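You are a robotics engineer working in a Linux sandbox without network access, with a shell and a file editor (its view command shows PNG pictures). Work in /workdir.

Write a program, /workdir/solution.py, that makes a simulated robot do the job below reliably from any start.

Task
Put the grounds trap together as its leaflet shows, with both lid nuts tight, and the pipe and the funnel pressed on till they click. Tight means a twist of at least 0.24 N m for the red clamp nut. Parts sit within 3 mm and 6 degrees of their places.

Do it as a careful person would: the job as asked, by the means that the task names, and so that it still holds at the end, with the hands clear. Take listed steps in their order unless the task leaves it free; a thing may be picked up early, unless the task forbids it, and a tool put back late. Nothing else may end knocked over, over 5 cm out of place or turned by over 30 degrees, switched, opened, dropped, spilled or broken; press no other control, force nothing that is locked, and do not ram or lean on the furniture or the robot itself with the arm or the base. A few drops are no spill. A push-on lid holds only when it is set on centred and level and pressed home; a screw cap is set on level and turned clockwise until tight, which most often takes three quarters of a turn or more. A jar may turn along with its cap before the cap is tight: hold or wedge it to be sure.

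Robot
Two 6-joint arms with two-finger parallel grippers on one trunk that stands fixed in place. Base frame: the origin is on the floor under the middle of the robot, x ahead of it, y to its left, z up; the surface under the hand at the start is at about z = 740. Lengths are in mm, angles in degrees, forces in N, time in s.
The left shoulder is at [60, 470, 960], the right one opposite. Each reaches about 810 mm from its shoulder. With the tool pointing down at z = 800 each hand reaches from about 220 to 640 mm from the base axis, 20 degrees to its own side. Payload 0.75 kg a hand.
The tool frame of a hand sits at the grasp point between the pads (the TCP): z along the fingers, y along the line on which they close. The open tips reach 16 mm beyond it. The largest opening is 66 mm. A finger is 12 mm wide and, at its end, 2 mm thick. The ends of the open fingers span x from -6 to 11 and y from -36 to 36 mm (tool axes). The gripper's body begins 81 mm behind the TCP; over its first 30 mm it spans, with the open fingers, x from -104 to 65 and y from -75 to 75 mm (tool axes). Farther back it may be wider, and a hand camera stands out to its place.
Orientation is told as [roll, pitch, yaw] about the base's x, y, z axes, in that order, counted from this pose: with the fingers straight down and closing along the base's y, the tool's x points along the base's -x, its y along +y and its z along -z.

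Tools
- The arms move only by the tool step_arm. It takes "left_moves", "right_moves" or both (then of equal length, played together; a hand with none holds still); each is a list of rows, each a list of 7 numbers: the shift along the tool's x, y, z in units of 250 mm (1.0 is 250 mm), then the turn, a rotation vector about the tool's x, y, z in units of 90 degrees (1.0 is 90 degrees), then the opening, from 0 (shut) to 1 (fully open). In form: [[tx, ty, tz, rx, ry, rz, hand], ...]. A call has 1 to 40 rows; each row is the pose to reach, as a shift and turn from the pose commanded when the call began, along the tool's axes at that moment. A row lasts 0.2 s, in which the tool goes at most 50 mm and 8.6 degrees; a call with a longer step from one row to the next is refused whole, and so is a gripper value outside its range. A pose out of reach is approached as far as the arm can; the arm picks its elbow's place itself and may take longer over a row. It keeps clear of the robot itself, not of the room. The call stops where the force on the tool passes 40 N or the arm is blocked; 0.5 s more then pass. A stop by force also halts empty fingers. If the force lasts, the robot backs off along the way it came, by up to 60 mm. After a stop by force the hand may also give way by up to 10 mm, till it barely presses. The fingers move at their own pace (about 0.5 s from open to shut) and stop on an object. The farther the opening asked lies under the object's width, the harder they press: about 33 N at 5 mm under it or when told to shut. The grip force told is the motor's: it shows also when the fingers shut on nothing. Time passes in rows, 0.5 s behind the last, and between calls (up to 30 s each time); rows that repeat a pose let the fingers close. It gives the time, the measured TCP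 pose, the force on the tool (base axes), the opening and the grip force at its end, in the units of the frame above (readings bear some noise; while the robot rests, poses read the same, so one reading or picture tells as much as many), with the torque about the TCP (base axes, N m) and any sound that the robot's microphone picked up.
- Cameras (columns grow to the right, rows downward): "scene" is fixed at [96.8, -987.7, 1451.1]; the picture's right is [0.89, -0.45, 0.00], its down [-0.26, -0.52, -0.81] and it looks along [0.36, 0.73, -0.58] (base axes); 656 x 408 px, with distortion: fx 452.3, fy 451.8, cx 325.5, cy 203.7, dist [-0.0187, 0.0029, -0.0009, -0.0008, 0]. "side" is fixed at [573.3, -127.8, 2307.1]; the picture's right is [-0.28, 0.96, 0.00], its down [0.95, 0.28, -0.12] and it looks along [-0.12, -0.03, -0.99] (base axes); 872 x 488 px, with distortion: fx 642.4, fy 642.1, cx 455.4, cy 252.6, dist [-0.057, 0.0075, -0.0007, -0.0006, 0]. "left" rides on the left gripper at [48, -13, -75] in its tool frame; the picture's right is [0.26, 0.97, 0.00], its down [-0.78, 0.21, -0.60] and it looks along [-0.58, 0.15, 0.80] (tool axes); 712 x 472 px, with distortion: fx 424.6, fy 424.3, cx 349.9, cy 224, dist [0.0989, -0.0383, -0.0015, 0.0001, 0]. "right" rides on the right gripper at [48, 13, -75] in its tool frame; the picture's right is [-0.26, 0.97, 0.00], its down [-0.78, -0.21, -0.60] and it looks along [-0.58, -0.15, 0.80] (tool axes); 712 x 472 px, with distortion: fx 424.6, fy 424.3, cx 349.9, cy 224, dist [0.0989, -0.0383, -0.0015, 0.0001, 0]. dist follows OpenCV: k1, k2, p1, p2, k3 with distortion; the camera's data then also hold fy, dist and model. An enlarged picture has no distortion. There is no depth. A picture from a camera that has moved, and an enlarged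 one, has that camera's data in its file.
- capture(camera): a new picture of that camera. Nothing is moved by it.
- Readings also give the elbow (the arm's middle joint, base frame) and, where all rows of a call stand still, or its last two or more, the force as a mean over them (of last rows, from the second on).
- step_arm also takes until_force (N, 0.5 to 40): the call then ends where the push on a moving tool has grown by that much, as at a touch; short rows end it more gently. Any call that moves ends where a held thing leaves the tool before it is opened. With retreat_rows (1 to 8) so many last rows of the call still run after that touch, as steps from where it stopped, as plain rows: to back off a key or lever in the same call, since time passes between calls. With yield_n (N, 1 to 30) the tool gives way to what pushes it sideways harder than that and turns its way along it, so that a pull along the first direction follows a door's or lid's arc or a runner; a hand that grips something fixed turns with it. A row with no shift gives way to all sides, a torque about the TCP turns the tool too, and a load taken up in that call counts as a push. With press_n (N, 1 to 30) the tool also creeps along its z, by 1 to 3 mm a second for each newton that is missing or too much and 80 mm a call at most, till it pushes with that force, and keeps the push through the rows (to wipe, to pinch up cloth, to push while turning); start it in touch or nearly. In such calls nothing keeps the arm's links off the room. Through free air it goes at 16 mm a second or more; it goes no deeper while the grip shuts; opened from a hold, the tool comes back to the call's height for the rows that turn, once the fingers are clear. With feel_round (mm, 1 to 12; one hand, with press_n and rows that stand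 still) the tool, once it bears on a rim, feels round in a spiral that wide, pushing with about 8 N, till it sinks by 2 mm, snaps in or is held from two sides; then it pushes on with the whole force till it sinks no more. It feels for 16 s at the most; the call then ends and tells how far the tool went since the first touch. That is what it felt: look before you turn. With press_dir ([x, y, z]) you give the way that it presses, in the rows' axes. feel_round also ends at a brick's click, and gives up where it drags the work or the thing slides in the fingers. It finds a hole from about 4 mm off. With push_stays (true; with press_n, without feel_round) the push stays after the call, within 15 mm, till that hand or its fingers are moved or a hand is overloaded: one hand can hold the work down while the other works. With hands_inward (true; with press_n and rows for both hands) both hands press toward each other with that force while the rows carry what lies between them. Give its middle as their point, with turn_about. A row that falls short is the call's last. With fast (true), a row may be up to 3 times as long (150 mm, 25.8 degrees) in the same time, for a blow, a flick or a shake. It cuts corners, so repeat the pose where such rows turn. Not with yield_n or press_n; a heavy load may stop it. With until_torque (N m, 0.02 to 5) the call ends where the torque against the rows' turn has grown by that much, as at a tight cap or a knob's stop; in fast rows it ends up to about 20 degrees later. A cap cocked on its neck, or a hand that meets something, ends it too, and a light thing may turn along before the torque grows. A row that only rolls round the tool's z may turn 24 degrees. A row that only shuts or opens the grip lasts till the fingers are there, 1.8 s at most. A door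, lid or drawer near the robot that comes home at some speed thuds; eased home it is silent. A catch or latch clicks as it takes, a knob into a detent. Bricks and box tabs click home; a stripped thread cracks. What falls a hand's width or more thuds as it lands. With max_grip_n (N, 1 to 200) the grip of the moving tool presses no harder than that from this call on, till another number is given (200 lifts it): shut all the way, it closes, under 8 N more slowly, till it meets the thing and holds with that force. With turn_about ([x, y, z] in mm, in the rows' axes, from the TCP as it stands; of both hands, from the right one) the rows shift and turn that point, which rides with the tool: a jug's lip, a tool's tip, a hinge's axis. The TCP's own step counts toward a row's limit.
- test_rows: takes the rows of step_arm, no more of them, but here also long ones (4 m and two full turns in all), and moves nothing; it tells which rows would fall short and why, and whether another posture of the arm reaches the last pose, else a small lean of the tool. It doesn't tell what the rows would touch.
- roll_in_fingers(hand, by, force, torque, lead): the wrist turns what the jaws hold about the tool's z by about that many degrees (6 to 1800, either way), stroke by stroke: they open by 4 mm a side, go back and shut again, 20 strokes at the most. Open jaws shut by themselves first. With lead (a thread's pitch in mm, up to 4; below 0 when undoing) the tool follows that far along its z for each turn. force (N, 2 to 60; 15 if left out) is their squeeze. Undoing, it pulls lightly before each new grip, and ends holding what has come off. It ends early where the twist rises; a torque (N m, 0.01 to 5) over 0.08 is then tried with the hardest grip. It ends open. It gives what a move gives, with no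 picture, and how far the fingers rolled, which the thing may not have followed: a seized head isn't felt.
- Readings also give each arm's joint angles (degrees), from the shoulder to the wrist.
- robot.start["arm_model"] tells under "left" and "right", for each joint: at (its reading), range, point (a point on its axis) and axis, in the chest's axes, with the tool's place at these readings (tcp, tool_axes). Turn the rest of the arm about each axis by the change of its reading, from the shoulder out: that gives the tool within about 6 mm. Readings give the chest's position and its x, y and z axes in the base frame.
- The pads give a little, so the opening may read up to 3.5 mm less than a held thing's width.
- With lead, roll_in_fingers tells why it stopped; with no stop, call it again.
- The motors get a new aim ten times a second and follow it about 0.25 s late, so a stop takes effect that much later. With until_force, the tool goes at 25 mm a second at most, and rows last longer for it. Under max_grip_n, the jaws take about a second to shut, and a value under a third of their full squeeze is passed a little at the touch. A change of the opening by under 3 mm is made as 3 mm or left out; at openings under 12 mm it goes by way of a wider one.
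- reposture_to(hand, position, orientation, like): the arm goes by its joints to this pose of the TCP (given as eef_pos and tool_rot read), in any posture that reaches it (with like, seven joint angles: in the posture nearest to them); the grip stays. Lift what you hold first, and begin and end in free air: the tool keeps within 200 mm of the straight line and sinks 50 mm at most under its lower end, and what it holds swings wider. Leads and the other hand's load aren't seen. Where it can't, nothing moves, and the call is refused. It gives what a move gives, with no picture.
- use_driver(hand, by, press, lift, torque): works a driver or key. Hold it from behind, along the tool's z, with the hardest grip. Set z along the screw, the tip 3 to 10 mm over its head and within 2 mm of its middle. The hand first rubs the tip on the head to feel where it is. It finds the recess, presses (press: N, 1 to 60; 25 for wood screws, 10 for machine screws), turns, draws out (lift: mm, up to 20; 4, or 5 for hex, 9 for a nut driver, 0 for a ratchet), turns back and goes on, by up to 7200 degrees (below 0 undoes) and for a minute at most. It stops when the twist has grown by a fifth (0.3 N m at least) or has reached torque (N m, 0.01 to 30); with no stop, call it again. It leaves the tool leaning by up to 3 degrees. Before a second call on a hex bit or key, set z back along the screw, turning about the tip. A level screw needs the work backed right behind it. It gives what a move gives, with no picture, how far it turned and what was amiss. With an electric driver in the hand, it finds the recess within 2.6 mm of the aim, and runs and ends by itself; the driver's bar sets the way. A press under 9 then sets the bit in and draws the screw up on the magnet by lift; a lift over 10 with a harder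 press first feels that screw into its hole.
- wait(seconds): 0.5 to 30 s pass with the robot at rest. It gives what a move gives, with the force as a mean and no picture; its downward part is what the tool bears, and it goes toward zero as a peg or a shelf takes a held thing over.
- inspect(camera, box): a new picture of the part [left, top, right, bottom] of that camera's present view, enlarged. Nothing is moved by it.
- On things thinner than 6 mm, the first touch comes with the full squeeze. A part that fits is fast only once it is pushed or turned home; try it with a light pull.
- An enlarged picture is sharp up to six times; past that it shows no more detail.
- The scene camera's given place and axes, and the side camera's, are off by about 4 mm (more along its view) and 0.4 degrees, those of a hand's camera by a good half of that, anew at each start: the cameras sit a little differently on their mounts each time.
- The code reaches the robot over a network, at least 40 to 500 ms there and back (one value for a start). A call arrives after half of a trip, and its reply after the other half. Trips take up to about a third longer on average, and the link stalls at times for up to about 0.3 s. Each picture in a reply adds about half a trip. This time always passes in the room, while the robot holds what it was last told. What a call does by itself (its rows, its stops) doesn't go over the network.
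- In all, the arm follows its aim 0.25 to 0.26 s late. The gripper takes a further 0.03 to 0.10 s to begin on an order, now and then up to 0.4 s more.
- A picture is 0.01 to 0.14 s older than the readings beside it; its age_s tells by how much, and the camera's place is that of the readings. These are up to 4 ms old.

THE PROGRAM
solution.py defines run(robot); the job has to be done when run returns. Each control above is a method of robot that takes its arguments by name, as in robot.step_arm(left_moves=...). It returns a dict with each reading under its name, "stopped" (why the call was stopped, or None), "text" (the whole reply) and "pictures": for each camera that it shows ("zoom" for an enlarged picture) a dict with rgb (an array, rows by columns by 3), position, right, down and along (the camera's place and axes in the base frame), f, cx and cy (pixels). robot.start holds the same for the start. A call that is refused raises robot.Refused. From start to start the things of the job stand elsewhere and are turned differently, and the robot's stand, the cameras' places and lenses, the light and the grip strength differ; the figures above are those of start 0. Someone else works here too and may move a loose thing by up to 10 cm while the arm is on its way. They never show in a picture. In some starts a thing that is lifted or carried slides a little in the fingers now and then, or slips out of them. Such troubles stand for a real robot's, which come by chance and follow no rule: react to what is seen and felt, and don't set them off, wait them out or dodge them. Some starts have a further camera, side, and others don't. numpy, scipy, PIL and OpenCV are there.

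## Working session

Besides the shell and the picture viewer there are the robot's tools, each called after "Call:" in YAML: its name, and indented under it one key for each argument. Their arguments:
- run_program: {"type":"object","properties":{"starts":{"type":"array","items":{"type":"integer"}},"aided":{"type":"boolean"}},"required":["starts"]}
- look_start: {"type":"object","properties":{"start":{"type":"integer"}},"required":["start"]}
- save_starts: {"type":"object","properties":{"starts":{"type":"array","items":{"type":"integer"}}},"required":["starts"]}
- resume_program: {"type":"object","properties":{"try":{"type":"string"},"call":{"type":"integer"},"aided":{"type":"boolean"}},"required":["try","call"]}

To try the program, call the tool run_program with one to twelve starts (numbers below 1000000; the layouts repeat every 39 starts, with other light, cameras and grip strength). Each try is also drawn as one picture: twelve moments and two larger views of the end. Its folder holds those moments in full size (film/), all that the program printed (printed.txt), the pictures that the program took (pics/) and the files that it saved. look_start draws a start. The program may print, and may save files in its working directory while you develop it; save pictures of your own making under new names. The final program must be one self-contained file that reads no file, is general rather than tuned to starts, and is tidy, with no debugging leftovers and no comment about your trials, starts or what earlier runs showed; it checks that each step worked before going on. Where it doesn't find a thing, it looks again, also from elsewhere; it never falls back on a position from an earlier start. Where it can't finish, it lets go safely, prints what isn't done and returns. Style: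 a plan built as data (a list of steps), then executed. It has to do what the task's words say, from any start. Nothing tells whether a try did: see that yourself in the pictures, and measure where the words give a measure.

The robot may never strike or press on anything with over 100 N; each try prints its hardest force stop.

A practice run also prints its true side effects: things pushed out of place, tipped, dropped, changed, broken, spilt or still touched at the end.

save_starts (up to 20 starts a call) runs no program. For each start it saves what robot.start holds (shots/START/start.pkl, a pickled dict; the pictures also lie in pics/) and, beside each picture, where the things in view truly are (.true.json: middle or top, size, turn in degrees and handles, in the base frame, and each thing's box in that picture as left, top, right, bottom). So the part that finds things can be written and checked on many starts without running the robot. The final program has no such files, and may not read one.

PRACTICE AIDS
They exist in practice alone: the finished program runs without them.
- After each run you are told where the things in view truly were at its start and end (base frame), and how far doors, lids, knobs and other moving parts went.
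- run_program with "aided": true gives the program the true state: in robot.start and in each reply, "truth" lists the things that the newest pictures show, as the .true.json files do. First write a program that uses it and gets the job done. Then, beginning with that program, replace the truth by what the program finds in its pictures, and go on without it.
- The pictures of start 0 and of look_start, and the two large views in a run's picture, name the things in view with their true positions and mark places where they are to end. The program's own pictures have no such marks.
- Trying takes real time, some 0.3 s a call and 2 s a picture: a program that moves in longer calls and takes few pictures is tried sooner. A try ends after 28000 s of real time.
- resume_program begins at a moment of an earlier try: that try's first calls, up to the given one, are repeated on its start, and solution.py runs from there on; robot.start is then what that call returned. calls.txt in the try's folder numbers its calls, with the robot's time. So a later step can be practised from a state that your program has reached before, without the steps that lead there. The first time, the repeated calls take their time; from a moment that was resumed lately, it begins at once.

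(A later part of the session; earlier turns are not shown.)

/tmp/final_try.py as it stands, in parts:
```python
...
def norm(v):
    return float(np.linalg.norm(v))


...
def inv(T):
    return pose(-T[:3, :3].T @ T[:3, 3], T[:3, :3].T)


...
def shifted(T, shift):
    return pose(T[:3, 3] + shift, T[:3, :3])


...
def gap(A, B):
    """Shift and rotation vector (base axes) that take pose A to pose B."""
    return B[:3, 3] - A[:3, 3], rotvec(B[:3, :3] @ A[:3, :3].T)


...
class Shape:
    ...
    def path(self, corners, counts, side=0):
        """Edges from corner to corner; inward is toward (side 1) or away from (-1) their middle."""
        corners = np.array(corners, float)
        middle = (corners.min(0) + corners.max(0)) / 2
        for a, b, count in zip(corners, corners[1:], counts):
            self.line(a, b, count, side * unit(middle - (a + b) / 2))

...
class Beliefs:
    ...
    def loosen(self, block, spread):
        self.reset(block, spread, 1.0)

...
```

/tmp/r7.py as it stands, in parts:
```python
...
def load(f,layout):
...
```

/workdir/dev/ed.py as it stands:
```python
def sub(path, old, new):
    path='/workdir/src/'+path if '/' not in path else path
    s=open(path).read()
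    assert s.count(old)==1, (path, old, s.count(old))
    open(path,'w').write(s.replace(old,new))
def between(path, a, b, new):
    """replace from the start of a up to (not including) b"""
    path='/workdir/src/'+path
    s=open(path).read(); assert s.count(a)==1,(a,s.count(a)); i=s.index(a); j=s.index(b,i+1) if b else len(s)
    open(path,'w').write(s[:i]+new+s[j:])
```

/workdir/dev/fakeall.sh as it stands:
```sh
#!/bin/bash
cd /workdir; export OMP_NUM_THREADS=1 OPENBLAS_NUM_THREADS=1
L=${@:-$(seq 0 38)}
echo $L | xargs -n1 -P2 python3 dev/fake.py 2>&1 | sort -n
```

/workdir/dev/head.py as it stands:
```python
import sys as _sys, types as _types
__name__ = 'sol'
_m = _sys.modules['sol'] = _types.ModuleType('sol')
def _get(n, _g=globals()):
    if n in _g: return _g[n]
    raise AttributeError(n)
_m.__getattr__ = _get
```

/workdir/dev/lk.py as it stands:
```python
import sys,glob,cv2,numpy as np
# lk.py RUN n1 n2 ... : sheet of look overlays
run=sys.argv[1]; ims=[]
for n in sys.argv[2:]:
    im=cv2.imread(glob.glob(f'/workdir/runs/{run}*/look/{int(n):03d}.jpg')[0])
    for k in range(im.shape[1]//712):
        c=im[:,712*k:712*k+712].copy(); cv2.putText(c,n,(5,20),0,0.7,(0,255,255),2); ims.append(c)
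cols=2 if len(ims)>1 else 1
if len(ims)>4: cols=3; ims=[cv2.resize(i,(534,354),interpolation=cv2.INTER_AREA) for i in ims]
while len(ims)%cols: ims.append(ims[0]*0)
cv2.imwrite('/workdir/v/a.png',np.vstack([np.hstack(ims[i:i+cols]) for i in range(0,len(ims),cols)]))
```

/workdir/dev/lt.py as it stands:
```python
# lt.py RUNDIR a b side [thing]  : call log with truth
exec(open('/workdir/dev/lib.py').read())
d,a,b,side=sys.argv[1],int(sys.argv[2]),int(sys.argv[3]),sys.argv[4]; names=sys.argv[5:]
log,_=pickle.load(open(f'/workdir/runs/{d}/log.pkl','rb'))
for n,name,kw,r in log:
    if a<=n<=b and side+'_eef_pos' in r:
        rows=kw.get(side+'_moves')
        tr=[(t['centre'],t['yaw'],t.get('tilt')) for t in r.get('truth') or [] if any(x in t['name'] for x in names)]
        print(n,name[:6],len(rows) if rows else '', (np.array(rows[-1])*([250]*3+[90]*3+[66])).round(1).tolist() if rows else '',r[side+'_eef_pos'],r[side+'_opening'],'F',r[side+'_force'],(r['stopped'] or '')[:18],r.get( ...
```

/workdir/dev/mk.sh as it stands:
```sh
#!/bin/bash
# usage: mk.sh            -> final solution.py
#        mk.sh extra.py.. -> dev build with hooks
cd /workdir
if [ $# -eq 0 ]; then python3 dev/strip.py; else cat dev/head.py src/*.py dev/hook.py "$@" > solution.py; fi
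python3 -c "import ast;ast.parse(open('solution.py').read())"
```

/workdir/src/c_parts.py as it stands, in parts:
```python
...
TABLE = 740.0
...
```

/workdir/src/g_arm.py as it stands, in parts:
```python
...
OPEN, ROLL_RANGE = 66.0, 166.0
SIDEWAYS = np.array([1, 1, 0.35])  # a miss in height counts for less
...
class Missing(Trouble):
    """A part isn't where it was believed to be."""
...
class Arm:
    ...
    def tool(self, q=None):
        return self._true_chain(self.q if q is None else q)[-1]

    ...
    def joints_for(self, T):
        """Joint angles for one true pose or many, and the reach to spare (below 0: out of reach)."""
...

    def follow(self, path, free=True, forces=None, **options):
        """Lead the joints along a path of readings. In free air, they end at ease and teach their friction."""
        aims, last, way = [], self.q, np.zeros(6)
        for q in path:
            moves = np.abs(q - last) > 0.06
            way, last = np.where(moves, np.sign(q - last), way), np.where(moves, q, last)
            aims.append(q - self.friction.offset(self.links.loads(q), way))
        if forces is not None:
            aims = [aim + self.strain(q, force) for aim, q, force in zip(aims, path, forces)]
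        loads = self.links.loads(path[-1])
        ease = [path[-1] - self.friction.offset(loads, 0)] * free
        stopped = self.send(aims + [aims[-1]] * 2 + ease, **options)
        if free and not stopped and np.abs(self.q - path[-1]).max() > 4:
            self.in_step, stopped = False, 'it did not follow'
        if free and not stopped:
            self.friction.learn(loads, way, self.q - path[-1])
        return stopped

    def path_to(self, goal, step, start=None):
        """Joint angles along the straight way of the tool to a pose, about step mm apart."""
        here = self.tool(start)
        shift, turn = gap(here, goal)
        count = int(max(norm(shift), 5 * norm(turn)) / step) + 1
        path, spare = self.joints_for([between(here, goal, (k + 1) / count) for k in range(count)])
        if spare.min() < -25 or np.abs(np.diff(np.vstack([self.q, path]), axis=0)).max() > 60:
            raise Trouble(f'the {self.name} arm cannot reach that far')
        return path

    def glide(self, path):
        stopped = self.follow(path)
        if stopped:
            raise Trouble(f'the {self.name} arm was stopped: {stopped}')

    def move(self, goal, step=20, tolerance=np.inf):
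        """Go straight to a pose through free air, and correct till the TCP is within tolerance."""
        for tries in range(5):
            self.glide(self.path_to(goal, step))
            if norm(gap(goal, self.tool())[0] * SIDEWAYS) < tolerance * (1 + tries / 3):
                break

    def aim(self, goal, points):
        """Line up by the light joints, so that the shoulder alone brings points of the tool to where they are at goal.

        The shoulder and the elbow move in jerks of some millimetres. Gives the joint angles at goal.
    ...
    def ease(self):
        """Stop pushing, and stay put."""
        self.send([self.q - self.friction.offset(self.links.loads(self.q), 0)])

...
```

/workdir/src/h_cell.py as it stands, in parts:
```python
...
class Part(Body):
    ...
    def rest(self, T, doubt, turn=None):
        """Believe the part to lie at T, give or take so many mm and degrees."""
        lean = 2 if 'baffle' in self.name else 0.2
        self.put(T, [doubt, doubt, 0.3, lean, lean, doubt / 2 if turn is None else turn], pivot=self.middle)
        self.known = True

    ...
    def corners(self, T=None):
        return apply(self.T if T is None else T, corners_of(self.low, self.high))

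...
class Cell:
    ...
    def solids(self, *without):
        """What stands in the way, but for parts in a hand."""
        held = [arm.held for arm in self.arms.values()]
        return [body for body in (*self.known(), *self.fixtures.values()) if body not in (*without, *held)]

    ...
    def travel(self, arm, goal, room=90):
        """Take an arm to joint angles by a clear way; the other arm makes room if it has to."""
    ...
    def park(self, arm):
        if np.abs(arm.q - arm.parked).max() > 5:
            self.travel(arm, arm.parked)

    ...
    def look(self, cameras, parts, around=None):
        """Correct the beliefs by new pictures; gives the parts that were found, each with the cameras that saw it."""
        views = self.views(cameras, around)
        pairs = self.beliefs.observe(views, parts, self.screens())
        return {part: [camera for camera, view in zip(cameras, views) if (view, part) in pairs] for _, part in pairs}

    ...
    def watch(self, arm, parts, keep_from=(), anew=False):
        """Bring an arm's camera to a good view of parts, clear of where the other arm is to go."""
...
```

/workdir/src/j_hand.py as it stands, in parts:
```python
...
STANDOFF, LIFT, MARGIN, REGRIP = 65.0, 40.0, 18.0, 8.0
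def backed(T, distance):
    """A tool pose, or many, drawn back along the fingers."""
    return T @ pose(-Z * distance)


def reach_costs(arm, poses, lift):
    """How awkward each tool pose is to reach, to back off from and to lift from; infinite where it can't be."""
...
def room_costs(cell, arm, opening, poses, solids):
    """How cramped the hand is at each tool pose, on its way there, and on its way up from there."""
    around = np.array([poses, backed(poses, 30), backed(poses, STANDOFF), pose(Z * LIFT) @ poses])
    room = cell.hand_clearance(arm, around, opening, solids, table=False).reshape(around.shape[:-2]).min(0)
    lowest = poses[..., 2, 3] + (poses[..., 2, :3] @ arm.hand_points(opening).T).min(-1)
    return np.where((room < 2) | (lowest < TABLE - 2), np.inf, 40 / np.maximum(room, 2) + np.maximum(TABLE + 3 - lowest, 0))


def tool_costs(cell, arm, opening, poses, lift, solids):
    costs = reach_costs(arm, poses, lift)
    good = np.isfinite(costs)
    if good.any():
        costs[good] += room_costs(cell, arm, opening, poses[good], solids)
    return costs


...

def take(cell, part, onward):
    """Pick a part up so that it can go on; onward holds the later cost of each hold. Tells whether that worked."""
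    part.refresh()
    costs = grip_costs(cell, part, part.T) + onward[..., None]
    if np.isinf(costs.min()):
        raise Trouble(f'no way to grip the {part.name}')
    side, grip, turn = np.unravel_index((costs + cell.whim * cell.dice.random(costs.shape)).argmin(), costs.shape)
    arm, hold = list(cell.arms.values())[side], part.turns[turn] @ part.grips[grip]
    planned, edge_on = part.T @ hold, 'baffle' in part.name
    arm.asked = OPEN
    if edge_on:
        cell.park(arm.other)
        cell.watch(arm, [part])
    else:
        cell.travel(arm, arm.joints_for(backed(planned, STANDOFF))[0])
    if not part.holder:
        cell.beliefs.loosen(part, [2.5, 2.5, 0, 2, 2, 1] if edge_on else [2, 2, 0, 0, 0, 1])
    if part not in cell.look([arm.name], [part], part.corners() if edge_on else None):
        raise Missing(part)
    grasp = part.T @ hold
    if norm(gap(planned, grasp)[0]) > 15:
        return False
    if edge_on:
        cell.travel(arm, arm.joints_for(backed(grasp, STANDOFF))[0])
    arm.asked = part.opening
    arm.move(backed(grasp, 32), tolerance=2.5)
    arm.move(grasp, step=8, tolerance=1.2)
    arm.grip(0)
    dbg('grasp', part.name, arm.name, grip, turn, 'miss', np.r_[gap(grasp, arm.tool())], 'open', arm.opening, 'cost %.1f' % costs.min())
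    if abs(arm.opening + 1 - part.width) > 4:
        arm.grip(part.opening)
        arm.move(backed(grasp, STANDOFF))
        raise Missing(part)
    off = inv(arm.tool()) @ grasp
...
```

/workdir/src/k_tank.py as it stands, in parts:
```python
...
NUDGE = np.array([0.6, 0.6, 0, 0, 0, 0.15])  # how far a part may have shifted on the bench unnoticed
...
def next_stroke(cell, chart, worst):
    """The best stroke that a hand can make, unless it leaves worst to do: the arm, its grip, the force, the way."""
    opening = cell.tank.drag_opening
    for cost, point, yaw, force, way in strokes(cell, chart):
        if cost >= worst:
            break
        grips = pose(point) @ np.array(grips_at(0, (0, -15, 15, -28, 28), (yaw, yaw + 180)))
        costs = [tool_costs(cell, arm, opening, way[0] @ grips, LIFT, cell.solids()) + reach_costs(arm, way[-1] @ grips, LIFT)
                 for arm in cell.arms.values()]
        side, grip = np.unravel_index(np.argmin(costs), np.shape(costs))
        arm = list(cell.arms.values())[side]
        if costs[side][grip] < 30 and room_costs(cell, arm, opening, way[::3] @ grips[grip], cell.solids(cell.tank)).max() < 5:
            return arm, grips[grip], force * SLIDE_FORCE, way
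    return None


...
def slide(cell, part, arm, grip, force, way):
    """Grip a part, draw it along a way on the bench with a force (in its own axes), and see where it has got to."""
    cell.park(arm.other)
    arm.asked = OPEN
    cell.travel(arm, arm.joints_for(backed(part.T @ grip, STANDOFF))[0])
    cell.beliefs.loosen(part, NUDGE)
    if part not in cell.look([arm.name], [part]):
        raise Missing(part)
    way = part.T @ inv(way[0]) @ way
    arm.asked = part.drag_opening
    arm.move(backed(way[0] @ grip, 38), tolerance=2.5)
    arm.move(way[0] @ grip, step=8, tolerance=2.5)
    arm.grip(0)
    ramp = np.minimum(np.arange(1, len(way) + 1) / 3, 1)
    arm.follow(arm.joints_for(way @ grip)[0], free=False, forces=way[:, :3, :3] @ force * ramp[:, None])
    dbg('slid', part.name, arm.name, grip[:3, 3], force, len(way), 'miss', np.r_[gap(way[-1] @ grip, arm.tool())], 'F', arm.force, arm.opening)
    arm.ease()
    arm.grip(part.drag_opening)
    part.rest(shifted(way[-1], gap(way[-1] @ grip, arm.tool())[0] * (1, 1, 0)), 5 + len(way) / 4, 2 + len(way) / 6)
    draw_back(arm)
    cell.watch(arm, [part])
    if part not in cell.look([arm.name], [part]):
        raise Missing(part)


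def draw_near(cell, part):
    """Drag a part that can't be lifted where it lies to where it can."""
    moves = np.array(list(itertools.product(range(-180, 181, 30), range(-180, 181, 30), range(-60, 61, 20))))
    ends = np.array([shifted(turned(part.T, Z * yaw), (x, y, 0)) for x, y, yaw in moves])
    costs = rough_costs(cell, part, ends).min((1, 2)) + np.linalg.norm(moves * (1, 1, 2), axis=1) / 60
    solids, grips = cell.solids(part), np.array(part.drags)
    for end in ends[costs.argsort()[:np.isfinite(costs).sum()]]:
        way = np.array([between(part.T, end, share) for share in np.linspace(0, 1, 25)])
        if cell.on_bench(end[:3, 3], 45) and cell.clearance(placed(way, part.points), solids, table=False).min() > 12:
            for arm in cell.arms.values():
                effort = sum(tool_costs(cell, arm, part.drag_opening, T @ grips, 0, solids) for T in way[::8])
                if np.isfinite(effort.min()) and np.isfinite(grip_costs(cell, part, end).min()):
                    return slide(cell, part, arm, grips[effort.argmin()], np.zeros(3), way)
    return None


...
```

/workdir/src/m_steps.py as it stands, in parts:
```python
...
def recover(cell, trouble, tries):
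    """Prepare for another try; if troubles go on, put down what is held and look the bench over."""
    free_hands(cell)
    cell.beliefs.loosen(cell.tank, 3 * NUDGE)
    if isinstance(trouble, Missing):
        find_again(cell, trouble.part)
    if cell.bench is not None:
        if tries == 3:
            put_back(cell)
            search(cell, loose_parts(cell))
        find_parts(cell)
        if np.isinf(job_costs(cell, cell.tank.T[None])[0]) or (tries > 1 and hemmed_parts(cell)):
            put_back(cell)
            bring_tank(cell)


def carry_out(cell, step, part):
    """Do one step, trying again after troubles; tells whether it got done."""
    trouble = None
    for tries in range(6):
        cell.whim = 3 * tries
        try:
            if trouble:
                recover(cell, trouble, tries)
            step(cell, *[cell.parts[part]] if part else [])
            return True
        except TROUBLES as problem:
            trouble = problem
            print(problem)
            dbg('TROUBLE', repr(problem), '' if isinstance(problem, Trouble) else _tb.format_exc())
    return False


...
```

View /workdir/v/a.png

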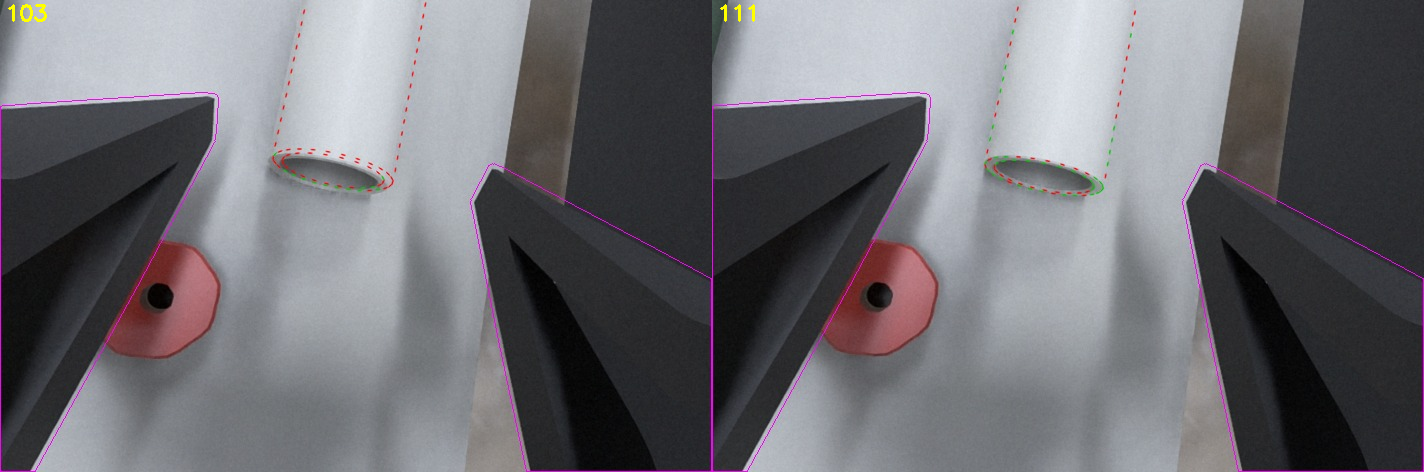

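```bash
cd /workdir; grep -v -e '  try ' -e 'lined up' -e aimed runs/041_start117/dbg.txt | sed -n '/press_on.*standpipe/,/white baffle.)/p' | cut -c1-170 | grep -v -e 'look.*tank'; echo; grep -v '  try ' runs/041_start108/dbg.txt | grep -B7 -A4 TROUBLE | cut -c1-200
```

```text
[161] == checkpoint step (<function press_on at 0x7ff0041154e0>, 'standpipe') t=439 pics 32
[164] look 0.2s standp 0.54(325) d2.3/0.0
[168] grasp standpipe left 1 36 miss [ 0.3 -0.1  0.3  0.  -0.2  0.1] open 36.8 cost 8.7
[169] == checkpoint holding standpipe t=462 pics 33
[183] lowered standpipe [ 0.9  0.5  2.2  0.4  0.2 -0.1] F [-1.1  4.2 -1.1] TRUE [99.  0. 82.] yaw -105.0 tilt 179.0
[193] pushed in grip False TRUE [100.   0.  79.] yaw -105.0 tilt 180.0
[200] tips [-0.3  1.6 -9.6  0.4  0.2  0. ] [-3.5  5.8 -0.5] 18.6
[209] pushed False [  0.5   1.1 -12.    0.4   0.4  -0.1] [ 0.7 -0.7  0.2] 16.6
[212] pressed False TRUE [99.  0. 79.] yaw -106.0 tilt 180.0
[212] TROUBLE Trouble('the standpipe did not click') 
[212] stopover standpipe [320.  -85.  819.5] (array([ 295., -220.,  775.]), array([0., 0., 1.]))
[215] look 0.2s standp 0.54(281) d0.9/0.1
[218] grasp standpipe right 0 25 miss [ 1.2  0.9  0.   0.  -0.1  0.1] open 37.5 cost 4.6
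[222] put down True [-0.6  0.5  0.4  0.2 -0.1 -0.1] F [-1.5  0.   3.1]
[225] stopover standpipe [ 294.5 -219.3  775. ] (array([ 330. , -255. ,  759.5]), array([ 0.7, -0.7,  0. ]))
[227] look 0.2s standp 0.85(180) d0.5/0.1
[230] grasp standpipe right 5 4 miss [-0.7 -0.3 -0.3 -0.1  0.1 -0.1] open 37.5 cost 11.6
[235] put down False [-0.3  0.2  0.1 -0.   0.2  0. ] F [-2.6 -1.4  5.8]
[238] stopover standpipe [ 329.6 -254.9  759.5] (array([ 330., -220.,  775.]), array([ 0., -0., -1.]))
[241] look 0.0s standp 0.00(0) d0.0/0.0
[241] TROUBLE Missing('the standpipe is not where it was') 
[246] stopover standpipe [ 319.5 -264.6  759.4] (array([ 295., -255.,  775.]), array([ 0., -0., -1.]))
[249] look 0.1s standp 0.77(183) d0.8/0.0
[253] grasp standpipe right 14 1 miss [ 0.2  0.  -0.3  0.2  0.1 -0.3] open 36.8 cost 18.3
[257] put down True [ 0.1  0.4  0.7  0.  -0.1  0.2] F [-0.7 -0.5  0.8]
[263] look 0.2s standp 0.52(386) d0.5/0.2
[266] grasp standpipe right 9 34 miss [ 0.1  0.3  1.2 -0.1 -0.1  0.2] open 37.7 cost 3.8
[267] == checkpoint holding standpipe t=687 pics 44
[268] TROUBLE Missing('the standpipe slipped out of the fingers') 
[303] stopover standpipe [ 259.6 -195.   759.4] (array([ 295. , -220. ,  759.5]), array([-0.7,  0.7,  0. ]))
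[305] look 0.2s standp 0.98(165) d1.4/0.0
[309] grasp standpipe right 16 45 miss [ 1.5  0.5  0.5  0.3 -0.3 -0.2] open 37.3 cost 11.7
[313] put down True [ 0.4  1.4  0.2  0.5 -0.2  0.2] F [-0.4  0.1  0.6]
[316] stopover standpipe [ 295.5 -218.4  759.5] (array([ 330., -255.,  775.]), array([ 0., -0., -1.]))
[318] look 0.3s standp 0.70(283) d3.0/0.1
[322] grasp standpipe right 12 47 miss [-0.5  1.1  0.3 -0.1  0.   0.2] open 37.5 cost 11.8
[326] put down False [ 0.7  0.4 -1.3 -0.   0.2 -0.3] F [-3.8 -1.2  3.3]
[331] look 0.1s standp 0.50(399) d1.3/0.2
[334] grasp standpipe right 9 15 miss [ 1.2  0.8  0.8  0.1 -0.  -0. ] open 37.7 cost 3.7
[335] == checkpoint holding standpipe t=855 pics 66
[347] lowered standpipe [ 0.2  1.2 -0.7  0.1  0.2  0. ] F [-1.2  0.1  3. ] TRUE [100.   0.  79.] yaw -153.0 tilt 180.0
[357] pushed in grip False TRUE [99.  1. 79.] yaw -153.0 tilt 180.0
[367] tips [-2.2 -2.7  0.1 -0.3  0.4  0.1] [-2.2 -2.1  2.5] 18.6
[376] pushed False [-4.2 -4.9 -0.1 -1.4 -0.   0.9] [-0.7 -0.8  4.1] 18.6
[379] pressed False TRUE [101.   0.  80.] yaw -154.0 tilt 176.0
[379] TROUBLE Trouble('the standpipe did not click') 
[379] stopover standpipe [320.7 -86.  819.5] (array([ 295., -220.,  775.]), array([ 0., -0., -1.]))
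[382] look 0.2s standp 0.60(247) d1.3/0.7
[386] grasp standpipe right 11 26 miss [-0.3 -0.9 -0.8 -0.1  0.  -0.1] open 36.8 cost 4.7
[391] put down True [-0.7 -0.  -0.1  0.1  0.1  0. ] F [-0.1 -1.   2.8]
[394] stopover standpipe [ 294.3 -220.1  775. ] (array([ 330. , -255. ,  759.5]), array([ 0.7, -0.7,  0. ]))
[397] look 0.2s standp 0.86(184) d2.3/0.0
[400] grasp standpipe right 14 15 miss [ 0.6  0.6 -0.2  0.  -0.2  0.1] open 37.5 cost 16.1
[404] put down True [ 0.3  0.6  0.4  0.2 -0.1  0.2] F [-2.   0.5  1.6]
[407] stopover standpipe [ 330.2 -254.4  759.5] (array([ 295., -220.,  775.]), array([0., 0., 1.]))
[410] look 0.3s standp 0.81(174) d6.5/0.1
[413] grasp standpipe right 5 46 miss [ 0.8  0.8  0.7  0.2 -0.  -0.1] open 37.3 cost 11.6
[418] put down False [ 0.6  0.2 -0.9  0.1 -0.1 -0.3] F [-3.5 -2.   5.7]
[423] look 0.2s standp 0.58(319) d1.0/0.1
[426] grasp standpipe right 1 45 miss [-0.1 -0.1 -0.   0.   0.1  0.2] open 36.8 cost 4.6
[427] == checkpoint holding standpipe t=1062 pics 74
[440] lowered standpipe [ 0.1  1.1  1.1  0.2 -0.   0.1] F [0.  1.4 5.9] TRUE [100.   0.  80.] yaw -107.0 tilt 1.0
[446] pushed in grip True TRUE [99.  0. 79.] yaw -106.0 tilt 0.0
[450] pressed True TRUE [99.  0. 79.] yaw -106.0 tilt 0.0
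[450] == checkpoint step (<function set_in at 0x7ff0041153a0>, 'white baffle') t=1104 pics 78

[124] chart [353.  -46.9] -89 stay inf best 47.3 goal [327.   44.2] -90 (array([325.6,  54.2]), '-91')
[128] look 0.2s tank 0.58(805) d0.5/0.2
[132] slid tank left [-139.  -42.  112.] [-10.6  -2.8   0. ] 22 miss [-2.9 -1.4 -2.9 -0.1  0.2 -0.9] F [  1.5 -16.3  -0.1] 2.9
[138] look 0.3s tank 0.63(3081) d1.8/1.7
[138] chart [324.9  52.9] -93 stay 44.8 best 45.6 goal [327.   44.2] -90 None
[138] == checkpoint step (<function press_on at 0x7fd2db5a94e0>, 'standpipe') t=410 pics 32
[141] look 0.2s standp 0.62(276) d0.7/0.2
[147] TROUBLE Trouble('the left arm was stopped: stopped in row 3 (left hand): the force on the tool passed its limit at 49 N (the readings are from after the stop); the commanded pose is now the meas
[151] look 0.2s standp 0.60(275) d0.6/0.0
[158] grasp standpipe left 12 3 miss [ 0.9 -3.9  2.1 -0.3 -0.9 -0.7] open 37.4 cost 24.7
[159] == checkpoint holding standpipe t=463 pics 34
[165] look 0.5s tank 0.00(13),0.66(833) d0.2/0.3 | standp 0.68(125),0.81(175) d3.7/0.3
```

```bash
cd /workdir; timeout 60 python3 dev/lt.py 041_start108 139 159 left pipe | cut -c1-220; python3 - <<'EOF'
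import pickle
log,_=pickle.load(open('/workdir/runs/041_start108/log.pkl','rb'))
for n,name,kw,r in log:
    if n in(143,147,157): print(n,r['left_joint angles'],r['left_tool_rot'],r['left_elbow'],[l for l in r['text'].split('\n') if not l.startswith(('left_','right_','chest','time'))])
EOF
python3 dev/lk.py 041_start108 141; ls runs/041_start108/film
```

```text
139 step_a 15 [-70.1, -242.0, 107.7, 118.9, -55.9, -103.1, 66.0] [261.0, 331.8, 927.9] 66.0 F [2.1, -1.2, 0.2]   ([290.0, 311.0, 759.0], -14.0, 90)
140 step_a 13 [-83.3, 85.2, 67.0, 53.3, -13.5, -54.9, 66.0] [321.9, 362.2, 812.5] 66.0 F [-0.1, 0.0, -1.3]   ([290.0, 311.0, 759.0], -14.0, 90)
142 step_a 5 [-1.4, 2.2, 32.5, 0.1, -0.1, -0.4, 55.0] [315.6, 338.3, 791.1] 55.0 F [0.7, 0.7, -1.9]   ([290.0, 311.0, 759.0], -14.0, 90)
143 step_a 7 [-1.6, 2.4, 31.0, 0.0, -0.2, -0.2, 55.0] [309.7, 320.8, 772.6] 55.3 F [-2.1, 10.1, 13.3]   ([290.0, 311.0, 759.0], -14.0, 90)
144 step_a 4 [0.2, -0.4, 1.5, -0.1, -0.0, 0.1, 55.0] [309.8, 320.8, 772.6] 55.4 F [-2.8, 14.7, 15.6]   ([290.0, 311.0, 759.0], -14.0, 90)
145 step_a 4 [0.2, -0.4, 1.4, -0.0, -0.0, 0.1, 55.0] [309.9, 320.7, 772.6] 55.7 F [-4.2, 17.6, 20.4]   ([290.0, 311.0, 759.0], -14.0, 90)
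146 step_a 4 [0.2, -0.3, 1.4, -0.0, -0.0, 0.1, 55.0] [310.0, 320.7, 772.6] 55.9 F [-3.7, 22.9, 24.2]   ([290.0, 311.0, 759.0], -14.0, 90)
147 step_a 4 [0.2, -0.3, 1.4, -0.0, -0.0, 0.2, 55.0] [309.7, 320.4, 772.5] 55.0 F [-1.2, 0.0, 0.8] stopped in row 3 (  ([290.0, 311.0, 759.0], -14.0, 90)
148 step_a 11 [1.3, -11.9, -69.4, 0.9, -0.3, 1.5, 55.0] [324.4, 366.0, 817.1] 55.0 F [-0.4, 0.0, -3.0]   ([290.0, 311.0, 759.0], -14.0, 90)
149 repost   [324.6, 366.2, 817.6] 55.0 F [1.1, 0.0, -1.5]   ([290.0, 311.0, 759.0], -14.0, 90)
150 step_a 6 [-0.5, 1.9, 5.4, -0.2, 0.2, 0.1, 66.0] [319.7, 361.7, 811.2] 66.0 F [-0.6, -0.5, -1.3]   ([290.0, 311.0, 759.0], -14.0, 90)
152 step_a 5 [-2.4, 1.3, 31.2, 0.2, -0.3, -0.2, 55.0] [315.5, 340.8, 789.2] 55.0 F [-0.8, 0.0, -0.7]   ([290.0, 311.0, 759.0], -14.0, 90)
153 step_a 7 [-0.7, 1.8, 31.6, -0.1, -0.2, -0.2, 55.0] [311.0, 319.8, 772.4] 55.3 F [-2.0, 9.9, 13.3]   ([290.0, 311.0, 759.0], -14.0, 90)
154 step_a 4 [0.1, 0.1, 1.5, -0.1, -0.1, 0.1, 55.0] [311.0, 320.3, 772.3] 55.0 F [-1.5, 10.1, 15.5]   ([290.0, 311.0, 759.0], -14.0, 90)
155 step_a 4 [0.4, 0.1, 1.6, -0.2, 0.1, 0.2, 55.0] [311.2, 320.1, 772.4] 55.4 F [-2.8, 15.9, 19.3]   ([290.0, 311.0, 759.0], -14.0, 90)
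156 step_a 4 [0.3, 0.1, 1.4, -0.2, 0.1, 0.2, 55.0] [311.1, 319.7, 772.4] 55.4 F [-2.7, 18.2, 21.3]   ([290.0, 311.0, 759.0], -14.0, 90)
157 step_a 4 [0.2, 0.0, 1.2, -0.0, 0.0, 0.2, 55.0] [311.1, 319.7, 772.5] 55.7 F [-3.4, 20.6, 25.7]   ([290.0, 311.0, 759.0], -14.0, 90)
158 step_a 2 [0.0, 0.0, 0.0, 0.0, 0.0, 0.0, 0.0] [310.7, 313.4, 771.5] 37.4 F [0.0, 3.3, 6.7]   ([291.0, 306.0, 760.0], 145.0, 90)
159 step_a 9 [29.9, -21.4, -21.7, 0.3, 0.6, 1.5, 0.0] [307.6, 308.0, 808.4] 37.4 F [-0.7, 0.3, -0.7]   ([288.0, 301.0, 796.0], 157.0, 90)
143 [-1.0, 31.3, 0.0, 134.0, 66.7, 56.8, -15.5] [-34.7, 41.6, 31.6] [267.0, 474.1, 1185.1] ["left joints allow a turn about the tool's z of: [160.0, -190.0]", 'stops so far: 1']
147 [-0.8, 31.3, 0.0, 133.9, 66.6, 56.7, -14.9] [-34.3, 41.8, 32.0] [267.0, 472.9, 1184.9] ["left joints allow a turn about the tool's z of: [160.0, -190.0]", 'stops so far: 2, the hardest at 49 N', 'stopped in row 3 (left hand): the force on the tool passed its limit at 49 N (the readings are from after the stop); the commanded pose is now the measured one']
157 [-0.7, 31.3, 0.0, 133.7, 66.8, 56.7, -15.0] [-34.5, 41.6, 31.8] [267.1, 472.9, 1185.0] ["left joints allow a turn about the tool's z of: [150.0, -190.0]", 'stops so far: 2, the hardest at 49 N']
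00_0s.png
01_49s.png
02_75s.png
03_133s.png
04_216s.png
05_307s.png
06_386s.png
07_535s.png
08_735s.png
09_957s.png
10_1071s.png
11_1198s.png
```

```bash
cd /workdir; cat > /tmp/t4.py <<'EOF'
import pickle,glob,numpy as np
F=[]
for d in sorted(glob.glob('/workdir/runs/04*/log.pkl')+glob.glob('/workdir/runs/038*/log.pkl')):
    log,_=pickle.load(open(d,'rb'))
    for n,name,kw,r in log:
        if name!='step_arm' or r['stopped'] or set(kw)-{'left_moves','right_moves','fast'}: continue
        s='left' if 'left_moves' in kw else 'right'; rows=kw[s+'_moves']
        if len(rows)>=4 and np.allclose(rows[-2],rows[-3]) and not np.allclose(rows[-1],rows[-2]):
            f=np.linalg.norm(r[s+'_force']); F.append(f)
            if f>9: print(d.split('/')[3],n,s,len(rows),r[s+'_force'],r[s+'_eef_pos'],r[s+'_opening'])
print(len(F),np.percentile(F,[50,90,99]))
EOF
timeout 200 python3 /tmp/t4.py
```

```text
038_start86 183 right 15 [-2.4, -4.7, 7.7] [290.4, -168.4, 831.0] 65.8
038_start92 163 left 5 [0.1, 10.0, 0.3] [300.6, 33.7, 881.2] 19.7
038_start92 164 left 4 [2.4, 15.6, 2.9] [300.6, 33.2, 881.5] 19.7
038_start92 165 left 4 [2.2, 19.8, 0.7] [300.4, 33.0, 881.7] 19.9
038_start92 235 left 5 [2.7, 13.2, 0.1] [301.5, 33.3, 880.6] 19.9
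038_start92 236 left 4 [4.9, 15.4, 3.0] [301.2, 32.2, 881.7] 19.9
040_start78 196 left 4 [-1.1, 7.3, 6.3] [311.4, -42.8, 873.1] 20.6
040_start78 197 left 4 [-6.6, 20.6, -2.6] [311.4, -42.8, 873.1] 20.6
040_start78 198 left 4 [-7.2, 21.8, 0.9] [311.6, -43.0, 873.0] 20.6
040_start78 199 left 4 [-1.3, 13.7, 10.6] [312.0, -44.5, 873.6] 20.6
040_start95 138 left 5 [-2.5, 19.2, 0.0] [302.5, -92.4, 855.5] 20.3
041_start108 143 left 7 [-2.1, 10.1, 13.3] [309.7, 320.8, 772.6] 55.3
041_start108 144 left 4 [-2.8, 14.7, 15.6] [309.8, 320.8, 772.6] 55.4
041_start108 145 left 4 [-4.2, 17.6, 20.4] [309.9, 320.7, 772.6] 55.7
041_start108 146 left 4 [-3.7, 22.9, 24.2] [310.0, 320.7, 772.6] 55.9
041_start108 153 left 7 [-2.0, 9.9, 13.3] [311.0, 319.8, 772.4] 55.3
041_start108 154 left 4 [-1.5, 10.1, 15.5] [311.0, 320.3, 772.3] 55.0
041_start108 155 left 4 [-2.8, 15.9, 19.3] [311.2, 320.1, 772.4] 55.4
041_start108 156 left 4 [-2.7, 18.2, 21.3] [311.1, 319.7, 772.4] 55.4
041_start108 157 left 4 [-3.4, 20.6, 25.7] [311.1, 319.7, 772.5] 55.7
1749 [1.60312195 3.70755949 9.86107292]
```

```bash
cd /workdir; cat > /tmp/e4.py <<'EOF'
import sys; sys.path.insert(0,'dev')
from ed import *
sub('j_hand.py', '''def take(cell, part, onward):''', '''def come_to(cell, arm, part, hold, doubt):
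    """Bring the open hand before a part and look at it, from farther off if need be; tells if it lies as was thought."""
    planned, edge_on, arm.asked = part.T @ hold, 'baffle' in part.name, OPEN
    if not edge_on:
        cell.travel(arm, arm.joints_for(backed(planned, STANDOFF))[0])
    cell.beliefs.loosen(part, doubt)
    seen = not edge_on and part in cell.look([arm.name], [part])
    if not seen:
        cell.park(arm.other)
        cell.watch(arm, [part], anew=not edge_on)
        if part not in cell.look([arm.name], [part], part.corners()):
            raise Missing(part)
    if norm(gap(planned, part.T @ hold)[0]) > 15:
        return False
    if not seen:
        cell.travel(arm, arm.joints_for(backed(part.T @ hold, STANDOFF))[0])
    return True


def take(cell, part, onward):''')
between('j_hand.py', "    planned, edge_on = part.T @ hold, 'baffle' in part.name\n", "    arm.move(backed(grasp, 32), tolerance=2.5)", '''    lean = 2 * ('baffle' in part.name)
    if not come_to(cell, arm, part, hold, np.array([2.2, 2.2, 0, lean, lean, 1]) * (not part.holder)):
        return False
    grasp, arm.asked = part.T @ hold, part.opening
''')
sub('j_hand.py', "40 / np.maximum(room, 2) + np.maximum(TABLE + 3 - lowest, 0))", "40 / np.maximum(room, 2) + 3 * np.maximum(TABLE + 2.5 - lowest, 0))")
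between('k_tank.py', "    arm.asked = OPEN\n    cell.travel(arm, arm.joints_for(backed(part.T @ grip, STANDOFF))[0])", "    way = part.T @ inv(way[0]) @ way", '''    if not come_to(cell, arm, part, grip, NUDGE):
        return
''')
sub('k_tank.py', """    part.rest(shifted(way[-1], gap(way[-1] @ grip, arm.tool())[0] * (1, 1, 0)), 5 + len(way) / 4, 2 + len(way) / 6)
""", """    reached = min(way, key=lambda T: norm(gap(T @ grip, arm.tool())[0]))
    part.rest(shifted(reached, gap(reached @ grip, arm.tool())[0] * (1, 1, 0)), 5 + len(way) / 4, 2 + len(way) / 6)
""")
sub('k_tank.py', """        costs = [tool_costs(cell, arm, opening, way[0] @ grips, LIFT, cell.solids()) + reach_costs(arm, way[-1] @ grips, LIFT)
                 for arm in cell.arms.values()]
""", """        costs = [tool_costs(cell, arm, opening, way[0] @ grips, LIFT, cell.solids())
                 + reach_costs(arm, way[3::3, None] @ grips, LIFT).max(0) for arm in cell.arms.values()]
""")
sub('k_tank.py', "for T in way[::8])", "for T in way[::6])")
sub('g_arm.py', """        if spare.min() < -25 or np.abs""", """        if spare.min() < min(self.joints_for(here)[1], 0) - 25 or np.abs""")
sub('g_arm.py', """        if free and not stopped:
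            self.friction.learn""", """        if free and not stopped and not self.touches():
            self.friction.learn""")
sub('g_arm.py', """            self.glide(self.path_to(goal, step))
            if norm(gap(goal, self.tool())[0] * SIDEWAYS) < tolerance * (1 + tries / 3):
                break
""", """            self.glide(self.path_to(goal, step))
            if self.touches():
                self.ease()
                break
            if norm(gap(goal, self.tool())[0] * SIDEWAYS) < tolerance * (1 + tries / 3):
                break
""")
sub('g_arm.py', "and correct till the TCP is within tolerance.", "and correct till the TCP is within tolerance or meets something.")
sub('g_arm.py', """    def follow(self, path""", """    def touches(self):
        return norm(self.force) > 9

    def follow(self, path""")
sub('m_steps.py', """    for tries in range(6):
        cell.whim = 3 * tries
""", """    for tries in range(10):
        cell.whim = 2.5 * min(tries, 5)
""")
sub('m_steps.py', "        if tries == 3:\n", "        if tries in (4, 7):\n")
EOF
python3 /tmp/e4.py; sed -n '/^def take/,/^def draw_back/p' src/j_hand.py | head -18; sed -n '/^def slide/,/^def draw_near/p' src/k_tank.py; awk 'length>131' src/*.py | grep -v 'dbg(' ; timeout 500 dev/fakeall.sh 35 25 30 0 16 8 | cut -c1-170
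```

```text
def take(cell, part, onward):
    """Pick a part up so that it can go on; onward holds the later cost of each hold. Tells whether that worked."""
    part.refresh()
    costs = grip_costs(cell, part, part.T) + onward[..., None]
    if np.isinf(costs.min()):
        raise Trouble(f'no way to grip the {part.name}')
    side, grip, turn = np.unravel_index((costs + cell.whim * cell.dice.random(costs.shape)).argmin(), costs.shape)
    arm, hold = list(cell.arms.values())[side], part.turns[turn] @ part.grips[grip]
    lean = 2 * ('baffle' in part.name)
    if not come_to(cell, arm, part, hold, np.array([2.2, 2.2, 0, lean, lean, 1]) * (not part.holder)):
        return False
    grasp, arm.asked = part.T @ hold, part.opening
    arm.move(backed(grasp, 32), tolerance=2.5)
    arm.move(grasp, step=8, tolerance=1.2)
    arm.grip(0)
    dbg('grasp', part.name, arm.name, grip, turn, 'miss', np.r_[gap(grasp, arm.tool())], 'open', arm.opening, 'cost %.1f' % costs.min())
    if abs(arm.opening + 1 - part.width) > 4:
        arm.grip(part.opening)
def slide(cell, part, arm, grip, force, way):
    """Grip a part, draw it along a way on the bench with a force (in its own axes), and see where it has got to."""
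    cell.park(arm.other)
    if not come_to(cell, arm, part, grip, NUDGE):
        return
    way = part.T @ inv(way[0]) @ way
    arm.asked = part.drag_opening
    arm.move(backed(way[0] @ grip, 38), tolerance=2.5)
    arm.move(way[0] @ grip, step=8, tolerance=2.5)
    arm.grip(0)
    ramp = np.minimum(np.arange(1, len(way) + 1) / 3, 1)
    arm.follow(arm.joints_for(way @ grip)[0], free=False, forces=way[:, :3, :3] @ force * ramp[:, None])
    dbg('slid', part.name, arm.name, grip[:3, 3], force, len(way), 'miss', np.r_[gap(way[-1] @ grip, arm.tool())], 'F', arm.force, arm.opening)
    arm.ease()
    arm.grip(part.drag_opening)
    reached = min(way, key=lambda T: norm(gap(T @ grip, arm.tool())[0]))
    part.rest(shifted(reached, gap(reached @ grip, arm.tool())[0] * (1, 1, 0)), 5 + len(way) / 4, 2 + len(way) / 6)
    draw_back(arm)
    cell.watch(arm, [part])
    if part not in cell.look([arm.name], [part]):
        raise Missing(part)


def draw_near(cell, part):
            'goal', chart.way_on(cell.tank.T)[-1][:2, 3], '%.0f' % yaw_of(chart.way_on(cell.tank.T)[-1]), stroke and (stroke[-1][-1][:2, 3], '%.0f' % yaw_of(stroke[-1][-1])))
0 ok rows 1921 calls 200 pics 68 takes 12 (clear 4) slides 4 arms 16 watch cpu 63 [323.  48.] -92  maxcost 16
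8 ok rows 2322 calls 252 pics 72 takes 18 (clear 10) slides 3 arms 33 move cpu 104 [392. 264.] -136  maxcost 15
16 ok rows 1946 calls 186 pics 65 takes 11 (clear 3) slides 3 arms 37 move cpu 63 [350. 124.] 47  maxcost 14
25 ok rows 1567 calls 155 pics 60 takes 10 (clear 2) slides 1 arms 31 watch cpu 54 [356. 130.] -114  maxcost 16
30 ok rows 1735 calls 174 pics 63 takes 11 (clear 3) slides 2 arms 42 put_down cpu 43 [325.  28.] -91  maxcost 18
35 ok rows 1651 calls 163 pics 62 takes 10 (clear 2) slides 2 arms 21 watch cpu 90 [358.  83.] -144  maxcost 17
```

```bash
cd /workdir; dev/mk.sh /dev/null; cp -r src old/src_0040
```

```text
(no output)
```

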